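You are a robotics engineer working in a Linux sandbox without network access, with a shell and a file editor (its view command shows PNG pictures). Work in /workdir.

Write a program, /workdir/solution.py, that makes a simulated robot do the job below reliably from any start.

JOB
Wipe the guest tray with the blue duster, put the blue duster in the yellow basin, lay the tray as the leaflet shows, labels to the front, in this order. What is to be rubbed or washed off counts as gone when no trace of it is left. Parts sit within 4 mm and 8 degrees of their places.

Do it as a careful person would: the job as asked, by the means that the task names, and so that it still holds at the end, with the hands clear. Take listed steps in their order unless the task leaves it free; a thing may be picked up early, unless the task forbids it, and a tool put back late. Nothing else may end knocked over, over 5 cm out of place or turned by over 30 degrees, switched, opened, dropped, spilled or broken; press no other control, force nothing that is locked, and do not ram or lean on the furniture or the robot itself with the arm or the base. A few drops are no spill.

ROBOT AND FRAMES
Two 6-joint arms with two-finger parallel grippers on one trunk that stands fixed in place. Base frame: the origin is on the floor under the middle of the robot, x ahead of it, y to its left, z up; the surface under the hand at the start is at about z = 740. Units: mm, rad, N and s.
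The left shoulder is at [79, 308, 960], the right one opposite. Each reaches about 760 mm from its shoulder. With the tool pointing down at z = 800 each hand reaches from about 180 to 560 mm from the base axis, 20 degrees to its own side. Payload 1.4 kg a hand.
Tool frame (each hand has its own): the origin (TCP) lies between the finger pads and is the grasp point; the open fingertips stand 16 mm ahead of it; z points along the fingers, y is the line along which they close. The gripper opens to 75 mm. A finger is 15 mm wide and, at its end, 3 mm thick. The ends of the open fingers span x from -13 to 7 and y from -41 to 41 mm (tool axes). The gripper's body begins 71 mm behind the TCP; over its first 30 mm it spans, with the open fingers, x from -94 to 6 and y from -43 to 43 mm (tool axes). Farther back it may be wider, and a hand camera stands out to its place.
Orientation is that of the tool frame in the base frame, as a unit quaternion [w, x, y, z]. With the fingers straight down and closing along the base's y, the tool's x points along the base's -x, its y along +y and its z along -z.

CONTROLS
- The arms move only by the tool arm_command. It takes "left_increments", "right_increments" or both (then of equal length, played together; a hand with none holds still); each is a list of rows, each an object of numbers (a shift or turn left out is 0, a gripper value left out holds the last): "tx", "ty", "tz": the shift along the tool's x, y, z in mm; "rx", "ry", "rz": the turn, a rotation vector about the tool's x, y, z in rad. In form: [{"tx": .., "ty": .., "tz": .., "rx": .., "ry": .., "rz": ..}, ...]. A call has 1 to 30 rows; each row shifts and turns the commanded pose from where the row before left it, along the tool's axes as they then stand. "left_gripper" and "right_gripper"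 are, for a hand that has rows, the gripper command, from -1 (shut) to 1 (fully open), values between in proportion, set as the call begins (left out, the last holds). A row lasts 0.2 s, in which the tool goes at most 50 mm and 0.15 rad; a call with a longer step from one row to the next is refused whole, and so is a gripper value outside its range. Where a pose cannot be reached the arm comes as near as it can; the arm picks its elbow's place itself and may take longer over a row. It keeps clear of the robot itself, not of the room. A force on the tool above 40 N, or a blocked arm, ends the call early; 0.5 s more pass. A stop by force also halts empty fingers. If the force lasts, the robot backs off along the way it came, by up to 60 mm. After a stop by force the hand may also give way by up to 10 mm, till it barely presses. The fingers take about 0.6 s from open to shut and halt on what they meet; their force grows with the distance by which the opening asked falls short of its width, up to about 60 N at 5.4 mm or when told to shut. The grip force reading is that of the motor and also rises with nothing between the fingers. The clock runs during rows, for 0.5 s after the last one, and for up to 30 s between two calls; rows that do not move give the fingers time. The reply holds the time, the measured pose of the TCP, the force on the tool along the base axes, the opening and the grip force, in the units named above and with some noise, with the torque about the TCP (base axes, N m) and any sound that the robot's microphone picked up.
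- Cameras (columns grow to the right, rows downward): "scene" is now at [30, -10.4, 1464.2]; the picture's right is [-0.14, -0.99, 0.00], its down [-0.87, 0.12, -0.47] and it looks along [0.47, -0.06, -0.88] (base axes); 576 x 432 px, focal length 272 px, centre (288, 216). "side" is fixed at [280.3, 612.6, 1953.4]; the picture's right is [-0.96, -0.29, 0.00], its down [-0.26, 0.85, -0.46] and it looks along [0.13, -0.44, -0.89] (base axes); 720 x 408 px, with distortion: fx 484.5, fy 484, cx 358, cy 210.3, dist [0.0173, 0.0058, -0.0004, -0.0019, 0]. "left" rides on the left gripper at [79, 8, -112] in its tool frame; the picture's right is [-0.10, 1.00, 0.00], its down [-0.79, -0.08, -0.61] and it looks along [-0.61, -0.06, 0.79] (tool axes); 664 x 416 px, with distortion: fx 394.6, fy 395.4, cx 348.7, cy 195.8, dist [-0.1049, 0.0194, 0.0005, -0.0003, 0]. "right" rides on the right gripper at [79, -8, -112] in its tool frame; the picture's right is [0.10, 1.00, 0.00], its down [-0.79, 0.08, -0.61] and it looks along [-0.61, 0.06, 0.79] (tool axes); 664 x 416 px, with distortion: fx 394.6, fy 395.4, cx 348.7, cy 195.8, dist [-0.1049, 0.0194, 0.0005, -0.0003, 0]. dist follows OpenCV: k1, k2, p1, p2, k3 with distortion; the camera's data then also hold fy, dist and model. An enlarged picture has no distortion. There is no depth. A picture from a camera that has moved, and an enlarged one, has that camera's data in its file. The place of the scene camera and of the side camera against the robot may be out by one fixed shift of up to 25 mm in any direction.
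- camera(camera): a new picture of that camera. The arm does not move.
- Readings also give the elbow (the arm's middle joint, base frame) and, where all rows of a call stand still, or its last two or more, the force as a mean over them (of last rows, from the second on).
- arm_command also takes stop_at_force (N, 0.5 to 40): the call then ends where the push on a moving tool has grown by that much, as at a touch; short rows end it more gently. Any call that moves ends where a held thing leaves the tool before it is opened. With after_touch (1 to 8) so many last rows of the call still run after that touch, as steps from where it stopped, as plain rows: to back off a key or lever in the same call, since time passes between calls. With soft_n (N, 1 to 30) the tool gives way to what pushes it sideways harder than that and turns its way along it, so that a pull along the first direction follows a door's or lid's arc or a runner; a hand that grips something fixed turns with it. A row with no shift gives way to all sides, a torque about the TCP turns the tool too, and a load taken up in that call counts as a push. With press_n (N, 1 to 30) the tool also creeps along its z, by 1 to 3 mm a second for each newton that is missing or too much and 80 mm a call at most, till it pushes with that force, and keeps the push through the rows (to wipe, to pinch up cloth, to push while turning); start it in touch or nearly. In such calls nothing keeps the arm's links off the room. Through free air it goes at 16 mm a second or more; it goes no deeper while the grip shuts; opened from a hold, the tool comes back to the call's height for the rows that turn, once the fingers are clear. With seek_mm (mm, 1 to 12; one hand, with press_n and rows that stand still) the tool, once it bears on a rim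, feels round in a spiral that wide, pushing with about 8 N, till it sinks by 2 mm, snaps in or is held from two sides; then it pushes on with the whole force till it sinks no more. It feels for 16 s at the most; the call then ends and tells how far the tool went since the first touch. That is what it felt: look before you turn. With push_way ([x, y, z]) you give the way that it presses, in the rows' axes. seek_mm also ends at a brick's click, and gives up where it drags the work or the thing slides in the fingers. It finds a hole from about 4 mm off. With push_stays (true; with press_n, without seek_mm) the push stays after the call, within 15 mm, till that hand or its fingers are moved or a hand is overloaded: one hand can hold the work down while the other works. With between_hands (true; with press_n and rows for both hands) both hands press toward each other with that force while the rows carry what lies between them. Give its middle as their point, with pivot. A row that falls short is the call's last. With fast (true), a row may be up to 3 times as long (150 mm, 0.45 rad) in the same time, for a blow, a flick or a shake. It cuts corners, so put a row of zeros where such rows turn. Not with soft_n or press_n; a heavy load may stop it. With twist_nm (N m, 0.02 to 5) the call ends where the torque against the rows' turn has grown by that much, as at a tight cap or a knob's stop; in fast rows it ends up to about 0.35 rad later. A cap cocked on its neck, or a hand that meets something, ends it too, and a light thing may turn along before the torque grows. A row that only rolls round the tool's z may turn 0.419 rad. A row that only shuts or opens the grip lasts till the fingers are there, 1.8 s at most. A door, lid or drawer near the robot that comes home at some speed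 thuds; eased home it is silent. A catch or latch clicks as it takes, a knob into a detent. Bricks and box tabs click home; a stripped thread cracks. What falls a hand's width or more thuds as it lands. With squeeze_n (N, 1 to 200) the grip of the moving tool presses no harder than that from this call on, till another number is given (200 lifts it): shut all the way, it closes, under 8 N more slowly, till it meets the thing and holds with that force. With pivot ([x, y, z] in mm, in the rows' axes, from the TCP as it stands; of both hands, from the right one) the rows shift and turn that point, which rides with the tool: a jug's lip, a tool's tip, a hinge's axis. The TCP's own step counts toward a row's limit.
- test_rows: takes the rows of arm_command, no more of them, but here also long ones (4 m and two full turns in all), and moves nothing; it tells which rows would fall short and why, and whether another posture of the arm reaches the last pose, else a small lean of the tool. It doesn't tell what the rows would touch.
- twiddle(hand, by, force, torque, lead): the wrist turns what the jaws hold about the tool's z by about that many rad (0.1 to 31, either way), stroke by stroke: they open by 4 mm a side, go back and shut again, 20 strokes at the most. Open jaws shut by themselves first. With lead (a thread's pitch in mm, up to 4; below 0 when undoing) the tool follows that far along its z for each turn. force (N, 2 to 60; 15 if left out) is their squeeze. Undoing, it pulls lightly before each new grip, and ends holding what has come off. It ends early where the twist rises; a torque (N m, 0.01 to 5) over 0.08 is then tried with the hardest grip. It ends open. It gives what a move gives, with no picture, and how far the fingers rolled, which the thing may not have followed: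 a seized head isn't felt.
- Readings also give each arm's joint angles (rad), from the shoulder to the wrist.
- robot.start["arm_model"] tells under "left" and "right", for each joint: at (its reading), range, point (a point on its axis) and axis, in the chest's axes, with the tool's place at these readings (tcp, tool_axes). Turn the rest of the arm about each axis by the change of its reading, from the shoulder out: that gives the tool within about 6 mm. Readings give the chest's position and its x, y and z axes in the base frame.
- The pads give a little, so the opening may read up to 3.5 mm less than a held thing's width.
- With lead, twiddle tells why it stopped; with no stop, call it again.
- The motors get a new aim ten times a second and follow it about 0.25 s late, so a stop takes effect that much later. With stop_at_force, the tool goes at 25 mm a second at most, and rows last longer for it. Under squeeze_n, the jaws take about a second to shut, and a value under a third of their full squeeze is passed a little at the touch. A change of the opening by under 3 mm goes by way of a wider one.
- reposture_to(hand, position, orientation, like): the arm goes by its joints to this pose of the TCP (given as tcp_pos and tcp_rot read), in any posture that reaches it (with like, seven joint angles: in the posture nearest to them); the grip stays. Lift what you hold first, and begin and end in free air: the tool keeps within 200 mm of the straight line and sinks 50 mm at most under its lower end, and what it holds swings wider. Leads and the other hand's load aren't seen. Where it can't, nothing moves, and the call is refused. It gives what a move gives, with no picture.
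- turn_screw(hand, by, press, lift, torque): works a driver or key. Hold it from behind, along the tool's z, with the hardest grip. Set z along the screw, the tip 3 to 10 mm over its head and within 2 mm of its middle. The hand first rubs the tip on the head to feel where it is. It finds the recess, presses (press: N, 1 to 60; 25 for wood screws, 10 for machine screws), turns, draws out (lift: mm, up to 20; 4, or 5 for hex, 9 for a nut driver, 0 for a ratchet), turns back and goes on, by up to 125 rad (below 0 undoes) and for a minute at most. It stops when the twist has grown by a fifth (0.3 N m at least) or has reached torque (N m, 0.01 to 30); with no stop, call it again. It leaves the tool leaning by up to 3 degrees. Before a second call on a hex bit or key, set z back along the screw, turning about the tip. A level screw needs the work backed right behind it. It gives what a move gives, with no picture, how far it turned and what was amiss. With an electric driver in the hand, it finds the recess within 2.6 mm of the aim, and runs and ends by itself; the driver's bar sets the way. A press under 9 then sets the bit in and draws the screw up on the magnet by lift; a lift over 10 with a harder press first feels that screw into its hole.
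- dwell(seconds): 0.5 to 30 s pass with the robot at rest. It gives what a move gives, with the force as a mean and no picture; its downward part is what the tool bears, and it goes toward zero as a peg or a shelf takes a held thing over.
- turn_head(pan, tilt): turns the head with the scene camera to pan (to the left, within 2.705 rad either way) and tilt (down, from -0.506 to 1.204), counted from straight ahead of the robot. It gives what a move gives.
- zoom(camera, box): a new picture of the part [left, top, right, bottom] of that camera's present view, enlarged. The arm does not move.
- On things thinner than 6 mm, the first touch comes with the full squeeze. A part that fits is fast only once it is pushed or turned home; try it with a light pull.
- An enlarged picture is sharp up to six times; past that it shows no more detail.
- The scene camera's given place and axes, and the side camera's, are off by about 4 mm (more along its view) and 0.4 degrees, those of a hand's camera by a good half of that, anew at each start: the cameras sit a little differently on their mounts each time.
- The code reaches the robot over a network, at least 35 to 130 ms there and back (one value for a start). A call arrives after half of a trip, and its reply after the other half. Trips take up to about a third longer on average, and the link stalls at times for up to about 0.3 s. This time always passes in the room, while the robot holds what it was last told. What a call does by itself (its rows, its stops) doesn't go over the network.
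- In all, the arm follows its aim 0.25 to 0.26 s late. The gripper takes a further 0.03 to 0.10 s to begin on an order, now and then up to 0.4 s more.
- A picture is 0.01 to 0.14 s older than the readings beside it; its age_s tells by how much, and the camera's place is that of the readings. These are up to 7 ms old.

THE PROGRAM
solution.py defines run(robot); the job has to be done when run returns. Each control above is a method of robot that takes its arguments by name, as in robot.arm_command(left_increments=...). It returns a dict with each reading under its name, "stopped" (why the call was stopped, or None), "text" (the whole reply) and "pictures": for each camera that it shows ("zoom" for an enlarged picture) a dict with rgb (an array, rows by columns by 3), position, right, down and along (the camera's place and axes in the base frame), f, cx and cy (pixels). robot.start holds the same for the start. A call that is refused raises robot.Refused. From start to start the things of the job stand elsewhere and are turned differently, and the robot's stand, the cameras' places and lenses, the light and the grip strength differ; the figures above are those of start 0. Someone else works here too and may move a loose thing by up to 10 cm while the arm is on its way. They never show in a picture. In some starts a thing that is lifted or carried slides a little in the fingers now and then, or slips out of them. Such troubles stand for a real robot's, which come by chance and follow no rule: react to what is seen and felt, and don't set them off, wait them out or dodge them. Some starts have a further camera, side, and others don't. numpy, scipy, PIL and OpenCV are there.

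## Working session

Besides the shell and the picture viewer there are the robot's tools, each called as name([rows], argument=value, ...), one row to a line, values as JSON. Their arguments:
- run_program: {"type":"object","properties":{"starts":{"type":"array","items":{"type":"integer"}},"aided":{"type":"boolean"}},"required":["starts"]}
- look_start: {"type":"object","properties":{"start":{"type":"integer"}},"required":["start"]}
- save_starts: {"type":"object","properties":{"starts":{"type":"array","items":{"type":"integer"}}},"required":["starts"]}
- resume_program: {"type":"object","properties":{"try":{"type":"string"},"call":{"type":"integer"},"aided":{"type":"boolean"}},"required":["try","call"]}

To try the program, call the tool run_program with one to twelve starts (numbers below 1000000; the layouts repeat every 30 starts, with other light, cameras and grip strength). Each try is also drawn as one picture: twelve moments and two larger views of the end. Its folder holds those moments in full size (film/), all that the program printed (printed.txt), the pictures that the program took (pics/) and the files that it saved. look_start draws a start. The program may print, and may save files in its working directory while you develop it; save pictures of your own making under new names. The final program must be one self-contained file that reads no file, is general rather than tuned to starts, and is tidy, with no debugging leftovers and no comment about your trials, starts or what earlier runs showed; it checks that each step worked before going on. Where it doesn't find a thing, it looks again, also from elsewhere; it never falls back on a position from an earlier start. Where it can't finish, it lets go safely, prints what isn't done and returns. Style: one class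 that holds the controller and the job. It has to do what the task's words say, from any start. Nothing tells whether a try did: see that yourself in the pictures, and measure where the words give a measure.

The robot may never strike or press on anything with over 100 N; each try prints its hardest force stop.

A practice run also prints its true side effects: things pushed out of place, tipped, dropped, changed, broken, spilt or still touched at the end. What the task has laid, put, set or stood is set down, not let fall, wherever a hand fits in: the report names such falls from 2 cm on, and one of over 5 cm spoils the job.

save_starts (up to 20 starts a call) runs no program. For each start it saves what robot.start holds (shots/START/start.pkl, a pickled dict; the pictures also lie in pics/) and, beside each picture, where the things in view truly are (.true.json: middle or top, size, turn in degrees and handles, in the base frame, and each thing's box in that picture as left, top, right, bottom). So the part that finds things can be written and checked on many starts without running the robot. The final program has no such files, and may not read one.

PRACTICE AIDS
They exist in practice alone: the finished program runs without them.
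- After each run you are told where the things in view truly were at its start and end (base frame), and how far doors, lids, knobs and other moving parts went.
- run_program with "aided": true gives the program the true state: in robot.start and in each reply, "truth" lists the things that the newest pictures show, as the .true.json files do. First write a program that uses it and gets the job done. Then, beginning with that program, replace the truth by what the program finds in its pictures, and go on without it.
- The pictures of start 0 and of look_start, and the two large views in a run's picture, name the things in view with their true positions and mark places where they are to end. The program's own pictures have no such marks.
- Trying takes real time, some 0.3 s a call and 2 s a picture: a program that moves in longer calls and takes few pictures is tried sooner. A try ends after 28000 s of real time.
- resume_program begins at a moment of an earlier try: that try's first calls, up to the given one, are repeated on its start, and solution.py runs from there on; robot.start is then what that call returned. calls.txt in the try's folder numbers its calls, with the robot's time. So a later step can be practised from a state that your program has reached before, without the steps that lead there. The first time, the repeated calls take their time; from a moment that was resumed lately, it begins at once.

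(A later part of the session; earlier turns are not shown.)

```bash
cd /workdir; mkdir -p tmp; cat > tmp/mont.py <<'E'
import pickle,cv2,numpy as np,json
for g in range(0,30,6):
    ims=[]
    for s in range(g,g+6):
        d=pickle.load(open(f'shots/{s}/start.pkl','rb'))
        im=d['pictures']['scene']['rgb'][:,:,::-1].copy()
        cv2.putText(im,str(s),(5,20),0,0.7,(0,0,255),2)
        ims.append(im)
    cv2.imwrite(f'tmp/m{g}.png',np.vstack([np.hstack(ims[:3]),np.hstack(ims[3:])]))
for s in range(32):
    T={}
    for c in ['scene','side','left','right']:
        try:
            for t in json.load(open(f'shots/{s}/pics/000_{c}.true.json'))['things']: T[t['name']]=t
        except FileNotFoundError: pass
    print('---',s)
    print('; '.join(f"{n}: {[int(v) for v in t.get('centre',t.get('top'))]} {[int(v) for v in t.get('size',[])]} {t.get('yaw')}" for n,t in T.items()))
E
python3 tmp/mont.py
```

```text
--- 0
blue duster: [355, -320, 750] [] None; guest tray: [428, -56, 750] [354, 258, 20] -180.0; basin: [355, -320, 744] [184, 164] -88.0; teak bottle stand: [271, 322, 752] [192, 52, 24] -88.0; shampoo miniature: [295, 184, 787] [35, 35, 95] 125.0; conditioner miniature: [465, 425, 787] [35, 35, 95] 161.0; shower gel miniature: [454, 223, 787] [35, 35, 95] 105.0; body lotion miniature: [421, 143, 787] [35, 35, 95] 15.0; teak carton rack: [528, 350, 755] [192, 40, 30] -91.0; dental kit carton: [351, 398, 790] [45, 22, 100] 139.0; vanity kit carton: [539, 211, 777] [45, 22, 75] -93.0; shower cap carton: [630, 130, 777] [45, 22, 75] 21.0; grey soap dish: [684, 379, 749] [86, 58, 18] -90.0; wrapped guest soap: [617, 208, 751] [58, 38, 22] 1.0; teak coaster: [570, -347, 748] [60, 60, 16] 87.0; tooth glass: [568, -249, 783] [54, 53, 85] 92.0
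--- 1
blue duster: [346, -211, 750] [] None; guest tray: [386, 133, 750] [354, 258, 20] -88.0; basin: [346, -211, 744] [184, 164] -85.0; teak bottle stand: [299, 577, 752] [192, 52, 24] 85.0; shampoo miniature: [693, 410, 787] [35, 35, 95] 79.0; conditioner miniature: [394, 352, 787] [35, 35, 95] 74.0; shower gel miniature: [301, 411, 787] [35, 35, 95] -9.0; body lotion miniature: [412, 628, 787] [35, 35, 95] -126.0; teak carton rack: [518, 478, 755] [192, 40, 30] -87.0; dental kit carton: [618, 264, 790] [45, 22, 100] -164.0; vanity kit carton: [453, 510, 777] [45, 22, 75] 146.0; shower cap carton: [244, 420, 777] [45, 22, 75] 85.0; grey soap dish: [614, 523, 749] [86, 58, 18] -38.0; wrapped guest soap: [515, 626, 751] [58, 38, 22] -126.0; teak coaster: [529, -129, 748] [60, 60, 16] 25.0; tooth glass: [442, -365, 783] [54, 53, 85] -84.0
--- 2
blue duster: [304, -242, 750] [] None; guest tray: [321, 75, 750] [354, 258, 20] 91.0; basin: [303, -243, 744] [184, 164] -92.0; teak bottle stand: [295, 436, 752] [192, 52, 24] 105.0; shampoo miniature: [458, 586, 787] [35, 35, 95] 72.0; conditioner miniature: [491, 406, 787] [35, 35, 95] 124.0; shower gel miniature: [544, 26, 787] [35, 35, 95] -101.0; body lotion miniature: [220, 574, 787] [35, 35, 95] 105.0; teak carton rack: [660, 449, 755] [192, 40, 30] 114.0; dental kit carton: [554, 498, 790] [45, 22, 100] -106.0; vanity kit carton: [483, 311, 777] [45, 22, 75] 135.0; shower cap carton: [564, 360, 777] [45, 22, 75] 107.0; grey soap dish: [431, 492, 749] [86, 58, 18] 180.0; wrapped guest soap: [518, 115, 751] [58, 38, 22] -45.0; teak coaster: [650, -244, 748] [60, 60, 16] -103.0; tooth glass: [425, -401, 783] [54, 53, 85] -60.0
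--- 3
blue duster: [365, -349, 750] [] None; guest tray: [416, 19, 750] [354, 258, 20] -87.0; basin: [365, -349, 744] [184, 164] -88.0; teak bottle stand: [263, 324, 752] [192, 52, 24] 81.0; shampoo miniature: [587, 522, 787] [35, 35, 95] -40.0; conditioner miniature: [785, 308, 787] [35, 35, 95] 16.0; shower gel miniature: [485, 303, 787] [35, 35, 95] -78.0; body lotion miniature: [285, 512, 787] [35, 35, 95] 29.0; teak carton rack: [602, 308, 755] [192, 40, 30] -88.0; dental kit carton: [378, 352, 790] [45, 22, 100] -67.0; vanity kit carton: [383, 253, 777] [45, 22, 75] -69.0; shower cap carton: [403, 495, 777] [45, 22, 75] -30.0; grey soap dish: [783, 232, 749] [86, 58, 18] 10.0; wrapped guest soap: [606, 64, 751] [58, 38, 22] -163.0; teak coaster: [511, -227, 748] [60, 60, 16] -87.0; tooth glass: [609, -143, 783] [54, 53, 85] -131.0
--- 4
blue duster: [345, -261, 750] [] None; guest tray: [401, 60, 750] [354, 258, 20] -93.0; basin: [345, -262, 744] [184, 164] -90.0; teak bottle stand: [295, 389, 752] [192, 52, 24] -88.0; shampoo miniature: [497, 553, 787] [35, 35, 95] -133.0; conditioner miniature: [380, 421, 787] [35, 35, 95] -28.0; shower gel miniature: [617, 225, 787] [35, 35, 95] -67.0; body lotion miniature: [367, 292, 787] [35, 35, 95] 65.0; teak carton rack: [525, 375, 755] [192, 40, 30] -92.0; dental kit carton: [598, 423, 790] [45, 22, 100] 111.0; vanity kit carton: [409, 355, 777] [45, 22, 75] 1.0; shower cap carton: [458, 294, 777] [45, 22, 75] 111.0; grey soap dish: [607, 537, 749] [86, 58, 18] 28.0; wrapped guest soap: [664, 338, 751] [58, 38, 22] -88.0; teak coaster: [680, -310, 748] [60, 60, 16] 55.0; tooth glass: [579, -204, 783] [54, 53, 85] -93.0
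--- 5
blue duster: [396, -284, 750] [] None; guest tray: [424, -25, 750] [354, 258, 20] -1.0; basin: [396, -284, 744] [184, 164] -98.0; teak bottle stand: [290, 247, 752] [192, 52, 24] -88.0; shampoo miniature: [601, 504, 787] [35, 35, 95] 13.0; conditioner miniature: [384, 467, 787] [35, 35, 95] 83.0; shower gel miniature: [325, 443, 787] [35, 35, 95] 9.0; body lotion miniature: [302, 546, 787] [35, 35, 95] 158.0; teak carton rack: [519, 306, 755] [192, 40, 30] 88.0; dental kit carton: [501, 507, 790] [45, 22, 100] 51.0; vanity kit carton: [373, 269, 777] [45, 22, 75] -111.0; shower cap carton: [391, 331, 777] [45, 22, 75] -28.0; grey soap dish: [696, 388, 749] [86, 58, 18] 41.0; wrapped guest soap: [616, 205, 751] [58, 38, 22] 78.0; teak coaster: [554, -234, 748] [60, 60, 16] -98.0; tooth glass: [731, -228, 783] [54, 53, 85] -175.0
--- 6
blue duster: [317, -443, 750] [] None; guest tray: [337, -119, 750] [354, 258, 20] -91.0; basin: [317, -443, 744] [184, 164] -84.0; teak bottle stand: [241, 222, 752] [192, 52, 24] -96.0; shampoo miniature: [321, 258, 787] [35, 35, 95] -80.0; conditioner miniature: [602, 210, 787] [35, 35, 95] 170.0; shower gel miniature: [439, 111, 787] [35, 35, 95] 108.0; body lotion miniature: [380, 285, 787] [35, 35, 95] 168.0; teak carton rack: [521, 232, 755] [192, 40, 30] -94.0; dental kit carton: [399, 197, 790] [45, 22, 100] 147.0; vanity kit carton: [610, 380, 777] [45, 22, 75] 105.0; shower cap carton: [329, 373, 777] [45, 22, 75] -73.0; grey soap dish: [672, 240, 749] [86, 58, 18] 88.0; wrapped guest soap: [550, 2, 751] [58, 38, 22] 114.0; teak coaster: [540, -151, 748] [60, 60, 16] -114.0; tooth glass: [483, -430, 783] [54, 53, 85] -174.0
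--- 7
blue duster: [362, -384, 750] [] None; guest tray: [396, -52, 750] [354, 258, 20] -91.0; basin: [362, -384, 744] [184, 164] -94.0; teak bottle stand: [260, 249, 752] [192, 52, 24] -96.0; shampoo miniature: [438, 446, 787] [35, 35, 95] -66.0; conditioner miniature: [444, 208, 787] [35, 35, 95] 90.0; shower gel miniature: [381, 208, 787] [35, 35, 95] -159.0; body lotion miniature: [281, 416, 787] [35, 35, 95] -53.0; teak carton rack: [518, 290, 755] [192, 40, 30] -99.0; dental kit carton: [427, 295, 790] [45, 22, 100] 57.0; vanity kit carton: [562, -75, 777] [45, 22, 75] 67.0; shower cap carton: [362, 297, 777] [45, 22, 75] 149.0; grey soap dish: [632, 347, 749] [86, 58, 18] -135.0; wrapped guest soap: [610, 148, 751] [58, 38, 22] -44.0; teak coaster: [507, -318, 748] [60, 60, 16] -85.0; tooth glass: [600, -300, 783] [54, 53, 85] 167.0
--- 8
blue duster: [338, -271, 750] [] None; guest tray: [371, 76, 750] [354, 258, 20] -89.0; basin: [337, -271, 744] [184, 164] -85.0; teak bottle stand: [344, 394, 752] [192, 52, 24] -88.0; shampoo miniature: [435, 339, 787] [35, 35, 95] -86.0; conditioner miniature: [419, 492, 787] [35, 35, 95] -75.0; shower gel miniature: [618, 387, 787] [35, 35, 95] 109.0; body lotion miniature: [581, 272, 787] [35, 35, 95] 26.0; teak carton rack: [508, 377, 755] [192, 40, 30] -87.0; dental kit carton: [371, 552, 790] [45, 22, 100] 142.0; vanity kit carton: [453, 557, 777] [45, 22, 75] -102.0; shower cap carton: [680, 429, 777] [45, 22, 75] -78.0; grey soap dish: [601, 551, 749] [86, 58, 18] -108.0; wrapped guest soap: [637, 162, 751] [58, 38, 22] -71.0; teak coaster: [526, -189, 748] [60, 60, 16] -13.0; tooth glass: [644, -183, 783] [54, 53, 85] -118.0
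--- 9
blue duster: [297, -347, 750] [] None; guest tray: [327, -4, 750] [354, 258, 20] -88.0; basin: [297, -347, 744] [184, 164] -87.0; teak bottle stand: [243, 292, 752] [192, 52, 24] -86.0; shampoo miniature: [289, 560, 787] [35, 35, 95] 168.0; conditioner miniature: [456, 463, 787] [35, 35, 95] 14.0; shower gel miniature: [316, 369, 787] [35, 35, 95] 179.0; body lotion miniature: [384, 246, 787] [35, 35, 95] -171.0; teak carton rack: [457, 297, 755] [192, 40, 30] 90.0; dental kit carton: [654, 407, 790] [45, 22, 100] 52.0; vanity kit carton: [538, 386, 777] [45, 22, 75] 74.0; shower cap carton: [371, 427, 777] [45, 22, 75] -174.0; grey soap dish: [655, 307, 749] [86, 58, 18] -138.0; wrapped guest soap: [540, 222, 751] [58, 38, 22] 129.0; teak coaster: [558, 23, 748] [60, 60, 16] 104.0; tooth glass: [555, -125, 783] [54, 53, 85] 73.0
--- 10
blue duster: [333, -245, 750] [] None; guest tray: [410, 50, 750] [354, 258, 20] -90.0; basin: [333, -245, 744] [184, 164] -88.0; teak bottle stand: [303, 357, 752] [192, 52, 24] -92.0; shampoo miniature: [411, 582, 787] [35, 35, 95] 135.0; conditioner miniature: [373, 420, 787] [35, 35, 95] 71.0; shower gel miniature: [373, 482, 787] [35, 35, 95] 151.0; body lotion miniature: [242, 189, 787] [35, 35, 95] -100.0; teak carton rack: [475, 383, 755] [192, 40, 30] -103.0; dental kit carton: [582, 156, 790] [45, 22, 100] 158.0; vanity kit carton: [592, 534, 777] [45, 22, 75] -50.0; shower cap carton: [385, 305, 777] [45, 22, 75] -63.0; grey soap dish: [607, 394, 749] [86, 58, 18] -5.0; wrapped guest soap: [563, 287, 751] [58, 38, 22] -117.0; teak coaster: [516, -194, 748] [60, 60, 16] -92.0; tooth glass: [768, -332, 783] [54, 53, 85] -14.0
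--- 11
blue duster: [297, -327, 750] [] None; guest tray: [329, -19, 750] [354, 258, 20] -90.0; basin: [297, -328, 744] [184, 164] -88.0; teak bottle stand: [271, 295, 752] [192, 52, 24] 83.0; shampoo miniature: [470, 277, 787] [35, 35, 95] 121.0; conditioner miniature: [465, 201, 787] [35, 35, 95] 65.0; shower gel miniature: [394, 220, 787] [35, 35, 95] -95.0; body lotion miniature: [565, 289, 787] [35, 35, 95] -13.0; teak carton rack: [290, 510, 755] [192, 40, 30] 169.0; dental kit carton: [441, 391, 790] [45, 22, 100] -95.0; vanity kit carton: [510, 88, 777] [45, 22, 75] 174.0; shower cap carton: [407, 314, 777] [45, 22, 75] 72.0; grey soap dish: [747, 279, 749] [86, 58, 18] -112.0; wrapped guest soap: [365, 403, 751] [58, 38, 22] 96.0; teak coaster: [440, -266, 748] [60, 60, 16] -93.0; tooth glass: [530, 21, 783] [54, 53, 85] -112.0
--- 12
blue duster: [266, -275, 750] [] None; guest tray: [296, 43, 750] [354, 258, 20] -87.0; basin: [266, -275, 744] [184, 164] -87.0; teak bottle stand: [246, 564, 752] [192, 52, 24] -15.0; shampoo miniature: [179, 473, 787] [35, 35, 95] -87.0; conditioner miniature: [250, 326, 787] [35, 35, 95] -98.0; shower gel miniature: [508, 198, 787] [35, 35, 95] -153.0; body lotion miniature: [416, 589, 787] [35, 35, 95] -60.0; teak carton rack: [432, 358, 755] [192, 40, 30] -95.0; dental kit carton: [278, 457, 790] [45, 22, 100] -18.0; vanity kit carton: [323, 283, 777] [45, 22, 75] 20.0; shower cap carton: [514, 542, 777] [45, 22, 75] -80.0; grey soap dish: [581, 417, 749] [86, 58, 18] -23.0; wrapped guest soap: [510, 45, 751] [58, 38, 22] 176.0; teak coaster: [411, -208, 748] [60, 60, 16] 6.0; tooth glass: [508, -129, 783] [54, 53, 85] 157.0
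--- 13
blue duster: [354, -287, 750] [] None; guest tray: [424, 60, 750] [354, 258, 20] -93.0; basin: [354, -287, 744] [184, 164] -99.0; teak bottle stand: [274, 407, 752] [192, 52, 24] -88.0; shampoo miniature: [368, 364, 787] [35, 35, 95] -52.0; conditioner miniature: [430, 440, 787] [35, 35, 95] 114.0; shower gel miniature: [243, 173, 787] [35, 35, 95] 163.0; body lotion miniature: [612, 357, 787] [35, 35, 95] -178.0; teak carton rack: [525, 375, 755] [192, 40, 30] -92.0; dental kit carton: [632, 231, 790] [45, 22, 100] -18.0; vanity kit carton: [444, 326, 777] [45, 22, 75] 11.0; shower cap carton: [363, 296, 777] [45, 22, 75] 149.0; grey soap dish: [728, 326, 749] [86, 58, 18] 113.0; wrapped guest soap: [657, 510, 751] [58, 38, 22] -144.0; teak coaster: [633, -293, 748] [60, 60, 16] -139.0; tooth glass: [604, -386, 783] [54, 53, 85] 167.0
--- 14
blue duster: [290, -313, 750] [] None; guest tray: [345, 69, 750] [354, 258, 20] -91.0; basin: [290, -313, 744] [184, 164] -88.0; teak bottle stand: [243, 372, 752] [192, 52, 24] -80.0; shampoo miniature: [344, 337, 787] [35, 35, 95] -135.0; conditioner miniature: [329, 610, 787] [35, 35, 95] 35.0; shower gel miniature: [407, 445, 787] [35, 35, 95] -31.0; body lotion miniature: [312, 523, 787] [35, 35, 95] -149.0; teak carton rack: [504, 327, 755] [192, 40, 30] 13.0; dental kit carton: [554, 70, 790] [45, 22, 100] -132.0; vanity kit carton: [326, 441, 777] [45, 22, 75] -149.0; shower cap carton: [644, 402, 777] [45, 22, 75] -152.0; grey soap dish: [539, 519, 749] [86, 58, 18] 76.0; wrapped guest soap: [561, 232, 751] [58, 38, 22] -37.0; teak coaster: [515, -186, 748] [60, 60, 16] 166.0; tooth glass: [564, -60, 783] [54, 53, 85] -125.0
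--- 15
blue duster: [418, -326, 750] [] None; guest tray: [426, -15, 750] [354, 258, 20] -89.0; basin: [418, -327, 744] [184, 164] -86.0; teak bottle stand: [339, 316, 752] [192, 52, 24] 105.0; shampoo miniature: [492, 310, 787] [35, 35, 95] -180.0; conditioner miniature: [531, 489, 787] [35, 35, 95] 61.0; shower gel miniature: [654, 130, 787] [35, 35, 95] -143.0; body lotion miniature: [592, 493, 787] [35, 35, 95] -3.0; teak carton rack: [564, 278, 755] [192, 40, 30] 96.0; dental kit carton: [745, 252, 790] [45, 22, 100] 147.0; vanity kit carton: [430, 309, 777] [45, 22, 75] -153.0; shower cap carton: [443, 214, 777] [45, 22, 75] -157.0; grey soap dish: [651, 389, 749] [86, 58, 18] -96.0; wrapped guest soap: [445, 393, 751] [58, 38, 22] 91.0; teak coaster: [647, -185, 748] [60, 60, 16] -74.0; tooth glass: [660, -37, 783] [54, 53, 85] 12.0
--- 16
blue duster: [307, -230, 750] [] None; guest tray: [370, 76, 750] [354, 258, 20] -90.0; basin: [306, -230, 744] [184, 164] -80.0; teak bottle stand: [230, 469, 752] [192, 52, 24] -95.0; shampoo miniature: [303, 297, 787] [35, 35, 95] -42.0; conditioner miniature: [386, 638, 787] [35, 35, 95] 96.0; shower gel miniature: [381, 413, 787] [35, 35, 95] 84.0; body lotion miniature: [496, 365, 787] [35, 35, 95] 14.0; teak carton rack: [684, 381, 755] [192, 40, 30] -162.0; dental kit carton: [555, 243, 790] [45, 22, 100] -7.0; vanity kit carton: [304, 390, 777] [45, 22, 75] 68.0; shower cap carton: [238, 630, 777] [45, 22, 75] 138.0; grey soap dish: [501, 466, 749] [86, 58, 18] -115.0; wrapped guest soap: [501, 606, 751] [58, 38, 22] 177.0; teak coaster: [721, -202, 748] [60, 60, 16] 129.0; tooth glass: [513, -307, 783] [54, 53, 85] -56.0
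--- 17
blue duster: [356, -206, 750] [] None; guest tray: [388, 107, 750] [354, 258, 20] -94.0; basin: [355, -207, 744] [184, 164] -77.0; teak bottle stand: [291, 439, 752] [192, 52, 24] -78.0; shampoo miniature: [488, 614, 787] [35, 35, 95] -119.0; conditioner miniature: [421, 597, 787] [35, 35, 95] -59.0; shower gel miniature: [383, 382, 787] [35, 35, 95] 85.0; body lotion miniature: [296, 595, 787] [35, 35, 95] -166.0; teak carton rack: [482, 459, 755] [192, 40, 30] -89.0; dental kit carton: [589, 290, 790] [45, 22, 100] 118.0; vanity kit carton: [377, 517, 777] [45, 22, 75] 142.0; shower cap carton: [624, 537, 777] [45, 22, 75] 169.0; grey soap dish: [597, 444, 749] [86, 58, 18] 130.0; wrapped guest soap: [741, 482, 751] [58, 38, 22] 100.0; teak coaster: [596, -61, 748] [60, 60, 16] -161.0; tooth glass: [584, 46, 783] [54, 53, 85] -139.0
--- 18
blue duster: [315, -312, 750] [] None; guest tray: [325, 1, 750] [354, 258, 20] -92.0; basin: [314, -313, 744] [184, 164] -88.0; teak bottle stand: [229, 339, 752] [192, 52, 24] -92.0; shampoo miniature: [257, 493, 787] [35, 35, 95] 38.0; conditioner miniature: [532, 517, 787] [35, 35, 95] 89.0; shower gel miniature: [312, 253, 787] [35, 35, 95] 75.0; body lotion miniature: [344, 405, 787] [35, 35, 95] -102.0; teak carton rack: [479, 344, 755] [192, 40, 30] -102.0; dental kit carton: [309, 347, 790] [45, 22, 100] 153.0; vanity kit carton: [468, 533, 777] [45, 22, 75] 112.0; shower cap carton: [367, 326, 777] [45, 22, 75] -85.0; grey soap dish: [586, 417, 749] [86, 58, 18] -99.0; wrapped guest soap: [570, 315, 751] [58, 38, 22] -62.0; teak coaster: [647, -321, 748] [60, 60, 16] 4.0; tooth glass: [521, -290, 783] [54, 53, 85] 34.0
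--- 19
blue duster: [387, -350, 750] [] None; guest tray: [460, 0, 750] [354, 258, 20] -90.0; basin: [387, -351, 744] [184, 164] -89.0; teak bottle stand: [333, 296, 752] [192, 52, 24] -83.0; shampoo miniature: [284, 154, 787] [35, 35, 95] -98.0; conditioner miniature: [455, 457, 787] [35, 35, 95] -158.0; shower gel miniature: [445, 239, 787] [35, 35, 95] -51.0; body lotion miniature: [393, 508, 787] [35, 35, 95] 64.0; teak carton rack: [516, 299, 755] [192, 40, 30] -90.0; dental kit carton: [653, -69, 790] [45, 22, 100] 84.0; vanity kit carton: [415, 376, 777] [45, 22, 75] 128.0; shower cap carton: [591, 485, 777] [45, 22, 75] 146.0; grey soap dish: [733, 355, 749] [86, 58, 18] 73.0; wrapped guest soap: [424, 304, 751] [58, 38, 22] 171.0; teak coaster: [647, -245, 748] [60, 60, 16] 1.0; tooth glass: [745, -254, 783] [54, 53, 85] -160.0
--- 20
blue duster: [332, -365, 750] [] None; guest tray: [357, -49, 750] [354, 258, 20] -101.0; basin: [332, -365, 744] [184, 164] -91.0; teak bottle stand: [232, 286, 752] [192, 52, 24] -93.0; shampoo miniature: [307, 211, 787] [35, 35, 95] -96.0; conditioner miniature: [259, 481, 787] [35, 35, 95] 167.0; shower gel miniature: [396, 247, 787] [35, 35, 95] -165.0; body lotion miniature: [315, 318, 787] [35, 35, 95] -103.0; teak carton rack: [461, 278, 755] [192, 40, 30] -91.0; dental kit carton: [696, 238, 790] [45, 22, 100] -118.0; vanity kit carton: [390, 445, 777] [45, 22, 75] 108.0; shower cap carton: [334, 472, 777] [45, 22, 75] -178.0; grey soap dish: [593, 360, 749] [86, 58, 18] -178.0; wrapped guest soap: [552, 258, 751] [58, 38, 22] 5.0; teak coaster: [467, -312, 748] [60, 60, 16] -85.0; tooth glass: [539, -575, 783] [54, 53, 85] -44.0
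--- 21
blue duster: [355, -203, 750] [] None; guest tray: [406, 154, 750] [354, 258, 20] -90.0; basin: [355, -203, 744] [184, 164] -102.0; teak bottle stand: [313, 494, 752] [192, 52, 24] -104.0; shampoo miniature: [579, 96, 787] [35, 35, 95] 21.0; conditioner miniature: [400, 553, 787] [35, 35, 95] 73.0; shower gel miniature: [242, 346, 787] [35, 35, 95] -7.0; body lotion miniature: [618, 562, 787] [35, 35, 95] 113.0; teak carton rack: [469, 629, 755] [192, 40, 30] -86.0; dental kit carton: [602, 649, 790] [45, 22, 100] -2.0; vanity kit carton: [315, 674, 777] [45, 22, 75] 108.0; shower cap carton: [414, 421, 777] [45, 22, 75] 85.0; grey soap dish: [587, 445, 749] [86, 58, 18] -110.0; wrapped guest soap: [716, 490, 751] [58, 38, 22] -60.0; teak coaster: [604, -13, 748] [60, 60, 16] -149.0; tooth glass: [593, -123, 783] [54, 53, 85] 20.0
--- 22
blue duster: [289, -123, 750] [] None; guest tray: [337, 184, 750] [354, 258, 20] -96.0; basin: [289, -124, 744] [184, 164] -87.0; teak bottle stand: [280, 506, 752] [192, 52, 24] -91.0; shampoo miniature: [272, 742, 787] [35, 35, 95] 62.0; conditioner miniature: [642, 580, 787] [35, 35, 95] 155.0; shower gel miniature: [549, 286, 787] [35, 35, 95] 148.0; body lotion miniature: [221, 658, 787] [35, 35, 95] 97.0; teak carton rack: [525, 680, 755] [192, 40, 30] 1.0; dental kit carton: [509, 422, 790] [45, 22, 100] 80.0; vanity kit carton: [349, 431, 777] [45, 22, 75] 71.0; shower cap carton: [618, 517, 777] [45, 22, 75] -89.0; grey soap dish: [456, 585, 749] [86, 58, 18] 130.0; wrapped guest soap: [438, 482, 751] [58, 38, 22] -51.0; teak coaster: [659, -117, 748] [60, 60, 16] 101.0; tooth glass: [540, -1, 783] [54, 53, 85] -124.0
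--- 23
blue duster: [331, -324, 750] [] None; guest tray: [337, -14, 750] [354, 258, 20] -97.0; basin: [331, -324, 744] [184, 164] -92.0; teak bottle stand: [246, 342, 752] [192, 52, 24] -93.0; shampoo miniature: [464, 241, 787] [35, 35, 95] -157.0; conditioner miniature: [383, 469, 787] [35, 35, 95] 2.0; shower gel miniature: [359, 221, 787] [35, 35, 95] 171.0; body lotion miniature: [363, 375, 787] [35, 35, 95] 113.0; teak carton rack: [629, 319, 755] [192, 40, 30] 162.0; dental kit carton: [583, 22, 790] [45, 22, 100] 141.0; vanity kit carton: [359, 521, 777] [45, 22, 75] 179.0; shower cap carton: [491, 414, 777] [45, 22, 75] -10.0; grey soap dish: [503, 526, 749] [86, 58, 18] 150.0; wrapped guest soap: [585, 226, 751] [58, 38, 22] 23.0; teak coaster: [476, -337, 748] [60, 60, 16] 92.0; tooth glass: [582, -127, 783] [54, 53, 85] 155.0
--- 24
blue duster: [303, -230, 750] [] None; guest tray: [425, 109, 750] [354, 258, 20] 95.0; basin: [303, -230, 744] [184, 164] -90.0; teak bottle stand: [230, 500, 752] [192, 52, 24] -95.0; shampoo miniature: [323, 378, 787] [35, 35, 95] -58.0; conditioner miniature: [217, 247, 787] [35, 35, 95] -13.0; shower gel miniature: [382, 649, 787] [35, 35, 95] -45.0; body lotion miniature: [419, 349, 787] [35, 35, 95] -116.0; teak carton rack: [462, 617, 755] [192, 40, 30] 97.0; dental kit carton: [311, 486, 790] [45, 22, 100] 21.0; vanity kit carton: [315, 580, 777] [45, 22, 75] -74.0; shower cap carton: [372, 582, 777] [45, 22, 75] -110.0; grey soap dish: [531, 407, 749] [86, 58, 18] 17.0; wrapped guest soap: [692, 484, 751] [58, 38, 22] -86.0; teak coaster: [652, -219, 748] [60, 60, 16] 109.0; tooth glass: [737, -262, 783] [54, 53, 85] 100.0
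--- 25
blue duster: [344, -298, 750] [] None; guest tray: [411, 45, 750] [354, 258, 20] -90.0; basin: [344, -298, 744] [184, 164] -86.0; teak bottle stand: [270, 367, 752] [192, 52, 24] -90.0; shampoo miniature: [384, 353, 787] [35, 35, 95] 108.0; conditioner miniature: [411, 541, 787] [35, 35, 95] -159.0; shower gel miniature: [631, 439, 787] [35, 35, 95] 6.0; body lotion miniature: [597, 115, 787] [35, 35, 95] -116.0; teak carton rack: [593, 567, 755] [192, 40, 30] 5.0; dental kit carton: [434, 268, 790] [45, 22, 100] -166.0; vanity kit carton: [457, 333, 777] [45, 22, 75] 84.0; shower cap carton: [445, 421, 777] [45, 22, 75] 103.0; grey soap dish: [755, 353, 749] [86, 58, 18] -18.0; wrapped guest soap: [567, 284, 751] [58, 38, 22] 156.0; teak coaster: [541, -196, 748] [60, 60, 16] -149.0; tooth glass: [603, -29, 783] [54, 53, 85] -23.0
--- 26
blue duster: [300, -293, 750] [] None; guest tray: [360, 50, 750] [354, 258, 20] -90.0; basin: [300, -293, 744] [184, 164] -93.0; teak bottle stand: [229, 446, 752] [192, 52, 24] -95.0; shampoo miniature: [531, 226, 787] [35, 35, 95] 176.0; conditioner miniature: [323, 549, 787] [35, 35, 95] 162.0; shower gel miniature: [223, 272, 787] [35, 35, 95] -106.0; body lotion miniature: [655, 314, 787] [35, 35, 95] -123.0; teak carton rack: [439, 354, 755] [192, 40, 30] -98.0; dental kit carton: [307, 323, 790] [45, 22, 100] -90.0; vanity kit carton: [535, 65, 777] [45, 22, 75] -70.0; shower cap carton: [528, 575, 777] [45, 22, 75] 93.0; grey soap dish: [597, 469, 749] [86, 58, 18] 7.0; wrapped guest soap: [567, 311, 751] [58, 38, 22] -140.0; teak coaster: [443, -483, 748] [60, 60, 16] 42.0; tooth glass: [596, -277, 783] [54, 53, 85] 57.0
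--- 27
blue duster: [242, -374, 750] [] None; guest tray: [305, -48, 750] [354, 258, 20] -92.0; basin: [241, -374, 744] [184, 164] -80.0; teak bottle stand: [210, 364, 752] [192, 52, 24] 88.0; shampoo miniature: [360, 207, 787] [35, 35, 95] 95.0; conditioner miniature: [236, 173, 787] [35, 35, 95] 6.0; shower gel miniature: [502, 256, 787] [35, 35, 95] -47.0; body lotion miniature: [350, 331, 787] [35, 35, 95] -128.0; teak carton rack: [431, 296, 755] [192, 40, 30] 88.0; dental kit carton: [536, 413, 790] [45, 22, 100] -169.0; vanity kit carton: [408, 435, 777] [45, 22, 75] 13.0; shower cap carton: [575, 248, 777] [45, 22, 75] 48.0; grey soap dish: [658, 261, 749] [86, 58, 18] 73.0; wrapped guest soap: [510, 127, 751] [58, 38, 22] 80.0; teak coaster: [401, -288, 748] [60, 60, 16] -86.0; tooth glass: [412, -384, 783] [54, 53, 85] -114.0
--- 28
blue duster: [309, -194, 750] [] None; guest tray: [360, 150, 750] [354, 258, 20] -90.0; basin: [309, -195, 744] [184, 164] -86.0; teak bottle stand: [250, 663, 752] [192, 52, 24] -83.0; shampoo miniature: [434, 367, 787] [35, 35, 95] -167.0; conditioner miniature: [342, 656, 787] [35, 35, 95] 75.0; shower gel miniature: [196, 250, 787] [35, 35, 95] 98.0; body lotion miniature: [426, 463, 787] [35, 35, 95] 57.0; teak carton rack: [419, 550, 755] [192, 40, 30] -11.0; dental kit carton: [541, 127, 790] [45, 22, 100] -29.0; vanity kit carton: [540, 383, 777] [45, 22, 75] 146.0; shower cap carton: [619, 441, 777] [45, 22, 75] 130.0; grey soap dish: [592, 612, 749] [86, 58, 18] 113.0; wrapped guest soap: [305, 409, 751] [58, 38, 22] -146.0; teak coaster: [506, -393, 748] [60, 60, 16] 146.0; tooth glass: [567, -94, 783] [54, 53, 85] 0.0
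--- 29
blue duster: [237, -231, 750] [] None; guest tray: [310, 100, 750] [354, 258, 20] -90.0; basin: [236, -231, 744] [184, 164] -90.0; teak bottle stand: [201, 470, 752] [192, 52, 24] -74.0; shampoo miniature: [497, 147, 787] [35, 35, 95] -94.0; conditioner miniature: [185, 322, 787] [35, 35, 95] 44.0; shower gel miniature: [313, 317, 787] [35, 35, 95] -53.0; body lotion miniature: [510, 337, 787] [35, 35, 95] 38.0; teak carton rack: [394, 394, 755] [192, 40, 30] -82.0; dental kit carton: [204, 647, 790] [45, 22, 100] -58.0; vanity kit carton: [621, 368, 777] [45, 22, 75] -14.0; shower cap carton: [484, 204, 777] [45, 22, 75] -29.0; grey soap dish: [512, 442, 749] [86, 58, 18] 79.0; wrapped guest soap: [470, 621, 751] [58, 38, 22] 48.0; teak coaster: [631, -292, 748] [60, 60, 16] 10.0; tooth glass: [506, -20, 783] [54, 53, 85] -162.0
--- 30
blue duster: [355, -320, 750] [] None; guest tray: [428, -56, 750] [354, 258, 20] -180.0; basin: [355, -320, 744] [184, 164] -88.0; teak bottle stand: [271, 322, 752] [192, 52, 24] -88.0; shampoo miniature: [295, 184, 787] [35, 35, 95] 125.0; conditioner miniature: [465, 425, 787] [35, 35, 95] 161.0; shower gel miniature: [454, 223, 787] [35, 35, 95] 105.0; body lotion miniature: [421, 143, 787] [35, 35, 95] 15.0; teak carton rack: [528, 350, 755] [192, 40, 30] -91.0; dental kit carton: [351, 398, 790] [45, 22, 100] 139.0; vanity kit carton: [539, 211, 777] [45, 22, 75] -93.0; shower cap carton: [630, 130, 777] [45, 22, 75] 21.0; grey soap dish: [684, 379, 749] [86, 58, 18] -90.0; wrapped guest soap: [617, 208, 751] [58, 38, 22] 1.0; teak coaster: [570, -347, 748] [60, 60, 16] 87.0; tooth glass: [568, -249, 783] [54, 53, 85] 92.0
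--- 31
blue duster: [346, -211, 750] [] None; guest tray: [386, 133, 750] [354, 258, 20] -88.0; basin: [346, -211, 744] [184, 164] -85.0; teak bottle stand: [299, 577, 752] [192, 52, 24] 85.0; shampoo miniature: [692, 411, 787] [35, 35, 95] 79.0; conditioner miniature: [394, 352, 787] [35, 35, 95] 74.0; shower gel miniature: [301, 411, 787] [35, 35, 95] -9.0; body lotion miniature: [412, 628, 787] [35, 35, 95] -126.0; teak carton rack: [518, 478, 755] [192, 40, 30] -87.0; dental kit carton: [618, 264, 790] [45, 22, 100] -164.0; vanity kit carton: [453, 510, 777] [45, 22, 75] 146.0; shower cap carton: [244, 420, 777] [45, 22, 75] 85.0; grey soap dish: [614, 523, 749] [86, 58, 18] -38.0; wrapped guest soap: [515, 626, 751] [58, 38, 22] -126.0; teak coaster: [529, -128, 748] [60, 60, 16] 25.0; tooth glass: [442, -365, 783] [54, 53, 85] -84.0
```

View /workdir/tmp/m0.png

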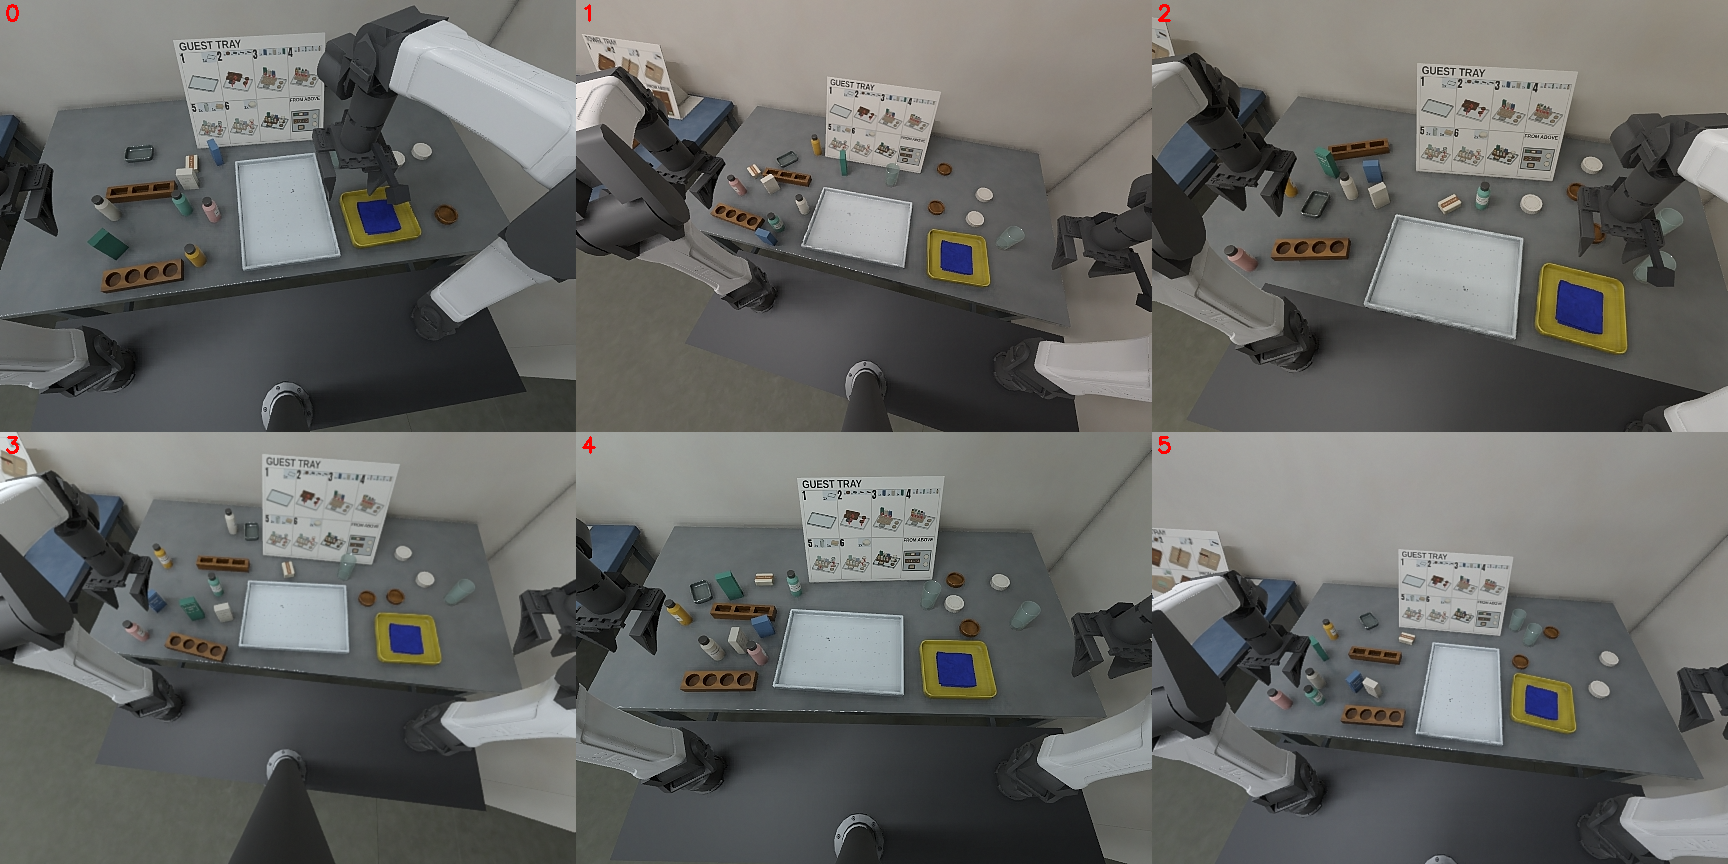

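```bash
cd /workdir; cat > solution.py <<'E'
import numpy as np, cv2, pickle
def run(robot):
    print(robot.start.get('truth'))
    r=robot.zoom(camera='scene',box=[790-576,470-432,950-576,590-432])
    print(r['text']); 
    p=r['pictures']['zoom']; print({k:v for k,v in p.items() if k!='rgb'}, p['rgb'].shape)
    for b in [[220,55,300,115],[290,55,370,115],[220,95,300,155],[290,95,370,155],[320,105,368,150],[200,170,340,275],[80,130,220,235],[340,130,480,235]]:
        r=robot.zoom(camera='scene',box=b)
        p=r['pictures']['zoom']; print({k:v for k,v in p.items() if k!='rgb'}, p['rgb'].shape)
E
```

```text
(no output)
```

run_program(starts=[4], aided=true)

```text
start 4: the program ran to its end; ended at 1 s after 9 calls; force stops 0; side effects: none; picture: runs/004_start4/film.png
truly, at the start (base frame, mm): blue duster middle [345.0, -261.0, 750.0]; guest tray middle [401.0, 60.0, 750.0], turned -93.0 degrees; basin top [345.0, -262.0, 744.0], turned -90.0 degrees; teak bottle stand middle [295.0, 389.0, 752.0], turned -88.0 degrees; shampoo miniature middle [497.0, 553.0, 787.0], turned -133.0 degrees; conditioner miniature middle [380.0, 421.0, 787.0], turned -28.0 degrees; shower gel miniature middle [617.0, 225.0, 787.0], turned -67.0 degrees; body lotion miniature middle [367.0, 292.0, 787.0], turned 65.0 degrees; teak carton rack middle [525.0, 375.0, 755.0], turned -92.0 degrees; dental kit carton middle [598.0, 423.0, 790.0], turned 111.0 degrees; vanity kit carton middle [409.0, 355.0, 777.0], turned 1.0 degrees; shower cap carton middle [458.0, 294.0, 777.0], turned 111.0 degrees; grey soap dish middle [607.0, 537.0, 749.0], turned 28.0 degrees; wrapped guest soap middle [664.0, 338.0, 751.0], turned -88.0 degrees; teak coaster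 middle [680.0, -310.0, 748.0], turned 55.0 degrees; tooth glass middle [579.0, -204.0, 783.0], turned -93.0 degrees
truly, at the end (base frame, mm): blue duster middle [345.0, -261.0, 750.0]; guest tray middle [401.0, 60.0, 750.0], turned -93.0 degrees; basin top [345.0, -262.0, 744.0], turned -90.0 degrees; teak bottle stand middle [295.0, 389.0, 752.0], turned -88.0 degrees; shampoo miniature middle [497.0, 553.0, 787.0], turned -133.0 degrees; conditioner miniature middle [380.0, 421.0, 787.0], turned -28.0 degrees; shower gel miniature middle [617.0, 225.0, 787.0], turned -67.0 degrees; body lotion miniature middle [367.0, 292.0, 787.0], turned 65.0 degrees; teak carton rack middle [525.0, 375.0, 755.0], turned -92.0 degrees; dental kit carton middle [598.0, 423.0, 790.0], turned 111.0 degrees; vanity kit carton middle [409.0, 355.0, 777.0], turned 1.0 degrees; shower cap carton middle [458.0, 294.0, 777.0], turned 111.0 degrees; grey soap dish middle [607.0, 537.0, 749.0], turned 28.0 degrees; wrapped guest soap middle [664.0, 338.0, 751.0], turned -88.0 degrees; teak coaster middle [680.0, -310.0, 748.0], turned 55.0 degrees; tooth glass middle [579.0, -204.0, 783.0], turned -93.0 degrees
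 -204.0, 783.0], 'size': [54.0, 53.0, 85.0], 'yaw': -93.0, 'tilt': 0, 'foot_top_z': [740.0, 825.0]}]
3.60 times; it has an f, cx and cy of its own
{'position': array([3.1300e+01, 1.3000e+00, 1.4646e+03]), 'right': array([ 0.0161, -0.9999,  0.    ]), 'down': array([-0.8796, -0.0142, -0.4754]), 'along': array([ 0.4754,  0.0077, -0.8797]), 'f': 974.6, 'cx': 266.4, 'cy': 640.8, 'age_s': 0.029} (432, 576, 3)
{'position': array([3.1300e+01, 1.3000e+00, 1.4646e+03]), 'right': array([ 0.0162, -0.9999,  0.    ]), 'down': array([-0.8796, -0.0142, -0.4754]), 'along': array([ 0.4754,  0.0077, -0.8797]), 'f': 1949.3, 'cx': 489.6, 'cy': 1159.2, 'age_s': 0.045} (432, 576, 3)
{'position': array([3.1300e+01, 1.3000e+00, 1.4646e+03]), 'right': array([ 0.0162, -0.9999,  0.    ]), 'down': array([-0.8796, -0.0142, -0.4754]), 'along': array([ 0.4754,  0.0077, -0.8797]), 'f': 1949.3, 'cx': -14.4, 'cy': 1159.2, 'age_s': 0.039} (432, 576, 3)
{'position': array([3.1300e+01, 1.3000e+00, 1.4646e+03]), 'right': array([ 0.0162, -0.9999,  0.    ]), 'down': array([-0.8796, -0.0142, -0.4754]), 'along': array([ 0.4754,  0.0077, -0.8797]), 'f': 1949.3, 'cx': 489.6, 'cy': 871.2, 'age_s': 0.032} (432, 576, 3)
{'position': array([3.1300e+01, 1.3000e+00, 1.4646e+03]), 'right': array([ 0.0162, -0.9999,  0.    ]), 'down': array([-0.8796, -0.0142, -0.4754]), 'along': array([ 0.4754,  0.0077, -0.8797]), 'f': 1949.3, 'cx': -14.4, 'cy': 871.2, 'age_s': 0.015} (432, 576, 3)
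{'position': array([3.1300e+01, 1.3000e+00, 1.4646e+03]), 'right': array([ 0.0162, -0.9999,  0.    ]), 'down': array([-0.8796, -0.0142, -0.4754]), 'along': array([ 0.4754,  0.0077, -0.8797]), 'f': 2599.0, 'cx': -249.6, 'cy': 1065.6, 'age_s': 0.032} (432, 576, 3)
{'position': array([3.1300e+01, 1.3000e+00, 1.4646e+03]), 'right': array([ 0.0162, -0.9999,  0.    ]), 'down': array([-0.8796, -0.0142, -0.4754]), 'along': array([ 0.4754,  0.0077, -0.8797]), 'f': 1113.9, 'cx': 362.1, 'cy': 189.3, 'age_s': 0.025} (432, 576, 3)
{'position': array([3.1300e+01, 1.3000e+00, 1.4646e+03]), 'right': array([ 0.0162, -0.9999,  0.    ]), 'down': array([-0.8796, -0.0142, -0.4754]), 'along': array([ 0.4754,  0.0077, -0.8797]), 'f': 1113.9, 'cx': 855.8, 'cy': 353.8, 'age_s': 0.042} (432, 576, 3)
{'position': array([3.1300e+01, 1.3000e+00, 1.4646e+03]), 'right': array([ 0.0161, -0.9999,  0.    ]), 'down': array([-0.8796, -0.0142, -0.4754]), 'along': array([ 0.4754,  0.0077, -0.8797]), 'f': 1113.9, 'cx': -213.9, 'cy': 353.8, 'age_s': 0.045} (432, 576, 3)
```

```bash
cd /workdir; ls -R runs/004_start4 | head -60; cat runs/004_start4/calls.txt; head -c 5000 runs/004_start4/printed.txt; cd runs/004_start4/pics; python3 -c "
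import cv2,numpy as np,glob
f=sorted(glob.glob('*zoom*.png'));print(f)
I=[cv2.imread(x) for x in f]
cv2.imwrite('/workdir/tmp/a.png',np.vstack([np.hstack(I[1:3]),np.hstack(I[3:5])]))
cv2.imwrite('/workdir/tmp/b.png',np.vstack([np.hstack(I[5:7]),np.hstack(I[7:9])]))
"
```

```text
runs/004_start4:
calls.txt
film
film.png
pics
printed.txt
solution.py

runs/004_start4/film:
00_0s.png
01_0s.png
02_0s.png
03_0s.png
04_0s.png
05_0s.png
06_1s.png
07_1s.png
08_1s.png
09_1s.png
10_1s.png
11_1s.png

runs/004_start4/pics:
000_left.json
000_left.png
000_right.json
000_right.png
000_scene.json
000_scene.png
000_side.json
000_side.png
001_zoom.json
001_zoom.png
002_zoom.json
002_zoom.png
003_zoom.json
003_zoom.png
004_zoom.json
004_zoom.png
005_zoom.json
005_zoom.png
006_zoom.json
006_zoom.png
007_zoom.json
007_zoom.png
008_zoom.json
008_zoom.png
009_zoom.json
009_zoom.png
1 0.1 s zoom
2 0.1 s zoom
3 0.2 s zoom
4 0.2 s zoom
5 0.3 s zoom
6 0.3 s zoom
7 0.4 s zoom
8 0.5 s zoom
9 0.5 s zoom
[{'name': 'blue duster', 'centre': [345.0, -261.0, 750.0], 'corners': [[398.0, -215.0, 756.0], [293.0, -215.0, 751.0], [293.0, -307.0, 762.0], [391.0, -313.0, 745.0]], 'top_z': 762.0}, {'name': 'guest tray', 'centre': [401.0, 60.0, 750.0], 'size': [354.0, 258.0, 20.0], 'yaw': -93.0, 'tilt': 0, 'foot_top_z': [740.0, 760.0]}, {'name': 'basin', 'top': [345.0, -262.0, 744.0], 'size': [184.0, 164.0], 'yaw': -90.0}, {'name': 'teak bottle stand', 'centre': [295.0, 389.0, 752.0], 'size': [192.0, 52.0, 24.0], 'yaw': -88.0, 'tilt': 0, 'foot_top_z': [740.0, 764.0]}, {'name': 'shampoo miniature', 'centre': [497.0, 553.0, 787.0], 'size': [35.0, 35.0, 95.0], 'yaw': -133.0, 'tilt': 0, 'foot_top_z': [740.0, 835.0]}, {'name': 'conditioner miniature', 'centre': [380.0, 421.0, 787.0], 'size': [35.0, 35.0, 95.0], 'yaw':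 -28.0, 'tilt': 0, 'foot_top_z': [740.0, 835.0]}, {'name': 'shower gel miniature', 'centre': [617.0, 225.0, 787.0], 'size': [35.0, 35.0, 95.0], 'yaw': -67.0, 'tilt': 0, 'foot_top_z': [740.0, 835.0]}, {'name': 'body lotion miniature', 'centre': [367.0, 292.0, 787.0], 'size': [35.0, 35.0, 95.0], 'yaw': 65.0, 'tilt': 0, 'foot_top_z': [740.0, 835.0]}, {'name': 'teak carton rack', 'centre': [525.0, 375.0, 755.0], 'size': [192.0, 40.0, 30.0], 'yaw': -92.0, 'tilt': 0, 'foot_top_z': [740.0, 770.0]}, {'name': 'dental kit carton', 'centre': [598.0, 423.0, 790.0], 'size': [45.0, 22.0, 100.0], 'yaw': 111.0, 'tilt': 0, 'foot_top_z': [740.0, 840.0]}, {'name': 'vanity kit carton', 'centre': [409.0, 355.0, 777.0], 'size': [45.0, 22.0, 75.0], 'yaw': 1.0, 'tilt': 0, 'foot_top_z': [740.0, 815.0]}, {'name': 'shower cap carton', 'centre': [458.0, 294.0, 777.0], 'size': [45.0, 22.0, 75.0], 'yaw': 111.0, 'tilt': 0, 'foot_top_z': [740.0, 815.0]}, {'name': 'grey soap dish', 'centre': [607.0, 537.0, 749.0], 'size': [86.0, 58.0, 18.0], 'yaw': 28.0, 'tilt': 0, 'foot_top_z': [740.0, 758.0]}, {'name': 'wrapped guest soap', 'centre': [664.0, 338.0, 751.0], 'size': [58.0, 38.0, 22.0], 'yaw': -88.0, 'tilt': 0, 'foot_top_z': [740.0, 762.0]}, {'name': 'teak coaster', 'centre': [680.0, -310.0, 748.0], 'size': [60.0, 60.0, 16.0], 'yaw': 55.0, 'tilt': 0, 'foot_top_z': [740.0, 756.0]}, {'name': 'tooth glass', 'centre': [579.0, -204.0, 783.0], 'size': [54.0, 53.0, 85.0], 'yaw': -93.0, 'tilt': 0, 'foot_top_z': [740.0, 825.0]}]
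3.60 times; it has an f, cx and cy of its own
{'position': array([3.1300e+01, 1.3000e+00, 1.4646e+03]), 'right': array([ 0.0161, -0.9999,  0.    ]), 'down': array([-0.8796, -0.0142, -0.4754]), 'along': array([ 0.4754,  0.0077, -0.8797]), 'f': 974.6, 'cx': 266.4, 'cy': 640.8, 'age_s': 0.029} (432, 576, 3)
{'position': array([3.1300e+01, 1.3000e+00, 1.4646e+03]), 'right': array([ 0.0162, -0.9999,  0.    ]), 'down': array([-0.8796, -0.0142, -0.4754]), 'along': array([ 0.4754,  0.0077, -0.8797]), 'f': 1949.3, 'cx': 489.6, 'cy': 1159.2, 'age_s': 0.045} (432, 576, 3)
{'position': array([3.1300e+01, 1.3000e+00, 1.4646e+03]), 'right': array([ 0.0162, -0.9999,  0.    ]), 'down': array([-0.8796, -0.0142, -0.4754]), 'along': array([ 0.4754,  0.0077, -0.8797]), 'f': 1949.3, 'cx': -14.4, 'cy': 1159.2, 'age_s': 0.039} (432, 576, 3)
{'position': array([3.1300e+01, 1.3000e+00, 1.4646e+03]), 'right': array([ 0.0162, -0.9999,  0.    ]), 'down': array([-0.8796, -0.0142, -0.4754]), 'along': array([ 0.4754,  0.0077, -0.8797]), 'f': 1949.3, 'cx': 489.6, 'cy': 871.2, 'age_s': 0.032} (432, 576, 3)
{'position': array([3.1300e+01, 1.3000e+00, 1.4646e+03]), 'right': array([ 0.0162, -0.9999,  0.    ]), 'down': array([-0.8796, -0.0142, -0.4754]), 'along': array([ 0.4754,  0.0077, -0.8797]), 'f': 1949.3, 'cx': -14.4, 'cy': 871.2, 'age_s': 0.015} (432, 576, 3)
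{'position': array([3.1300e+01, 1.3000e+00, 1.4646e+03]), 'right': array([ 0.0162, -0.9999,  0.    ]), 'down': array([-0.8796, -0.0142, -0.4754]), 'along': array([ 0.4754,  0.0077, -0.8797]), 'f': 2599.0, 'cx': -249.6, 'cy': 1065.6, 'age_s': 0.032} (432, 576, 3)
{'position': array([3.1300e+01, 1.3000e+00, 1.4646e+03]), 'right': array([ 0.0162, -0.9999,  0.    ]), 'down': array([-0.8796, -0.0142, -0.4754]), 'along': array([ 0.4754,  0.0077, -0.8797]), 'f': 1113.9, 'cx': 362.1, 'cy': 189.3, 'age_s': 0.025} (432, 576, 3)
{'position': array([3.1300e+01, 1.3000e+00, 1.4646e+03]), 'right': array([ 0.0162, -0.9999,  0.    ]), 'down': array([-0.8796, -0.0142, -0.4754]), 'along': array([ 0.4754,  0.0077, -0.8797]), 'f': 1113.9, 'cx': 855.8, 'cy': 353.8, 'age_s': 0.042} (432, 576, 3)
{'position': array([3.1300e+01, 1.3000e+00, 1.4646e+03]), 'right': array([ 0.0161, -0.9999,  0.    ]), 'down': array([-0.8796, -0.0142, -0.4754]), 'along': array([ 0.4754,  0.0077, -0.8797]), 'f': 1113.9, 'cx': -213.9, 'cy': 353.8, 'age_s': 0.045} (432, 576, 3)
['001_zoom.png', '002_zoom.png', '003_zoom.png', '004_zoom.png', '005_zoom.png', '006_zoom.png', '007_zoom.png', '008_zoom.png', '009_zoom.png']
```

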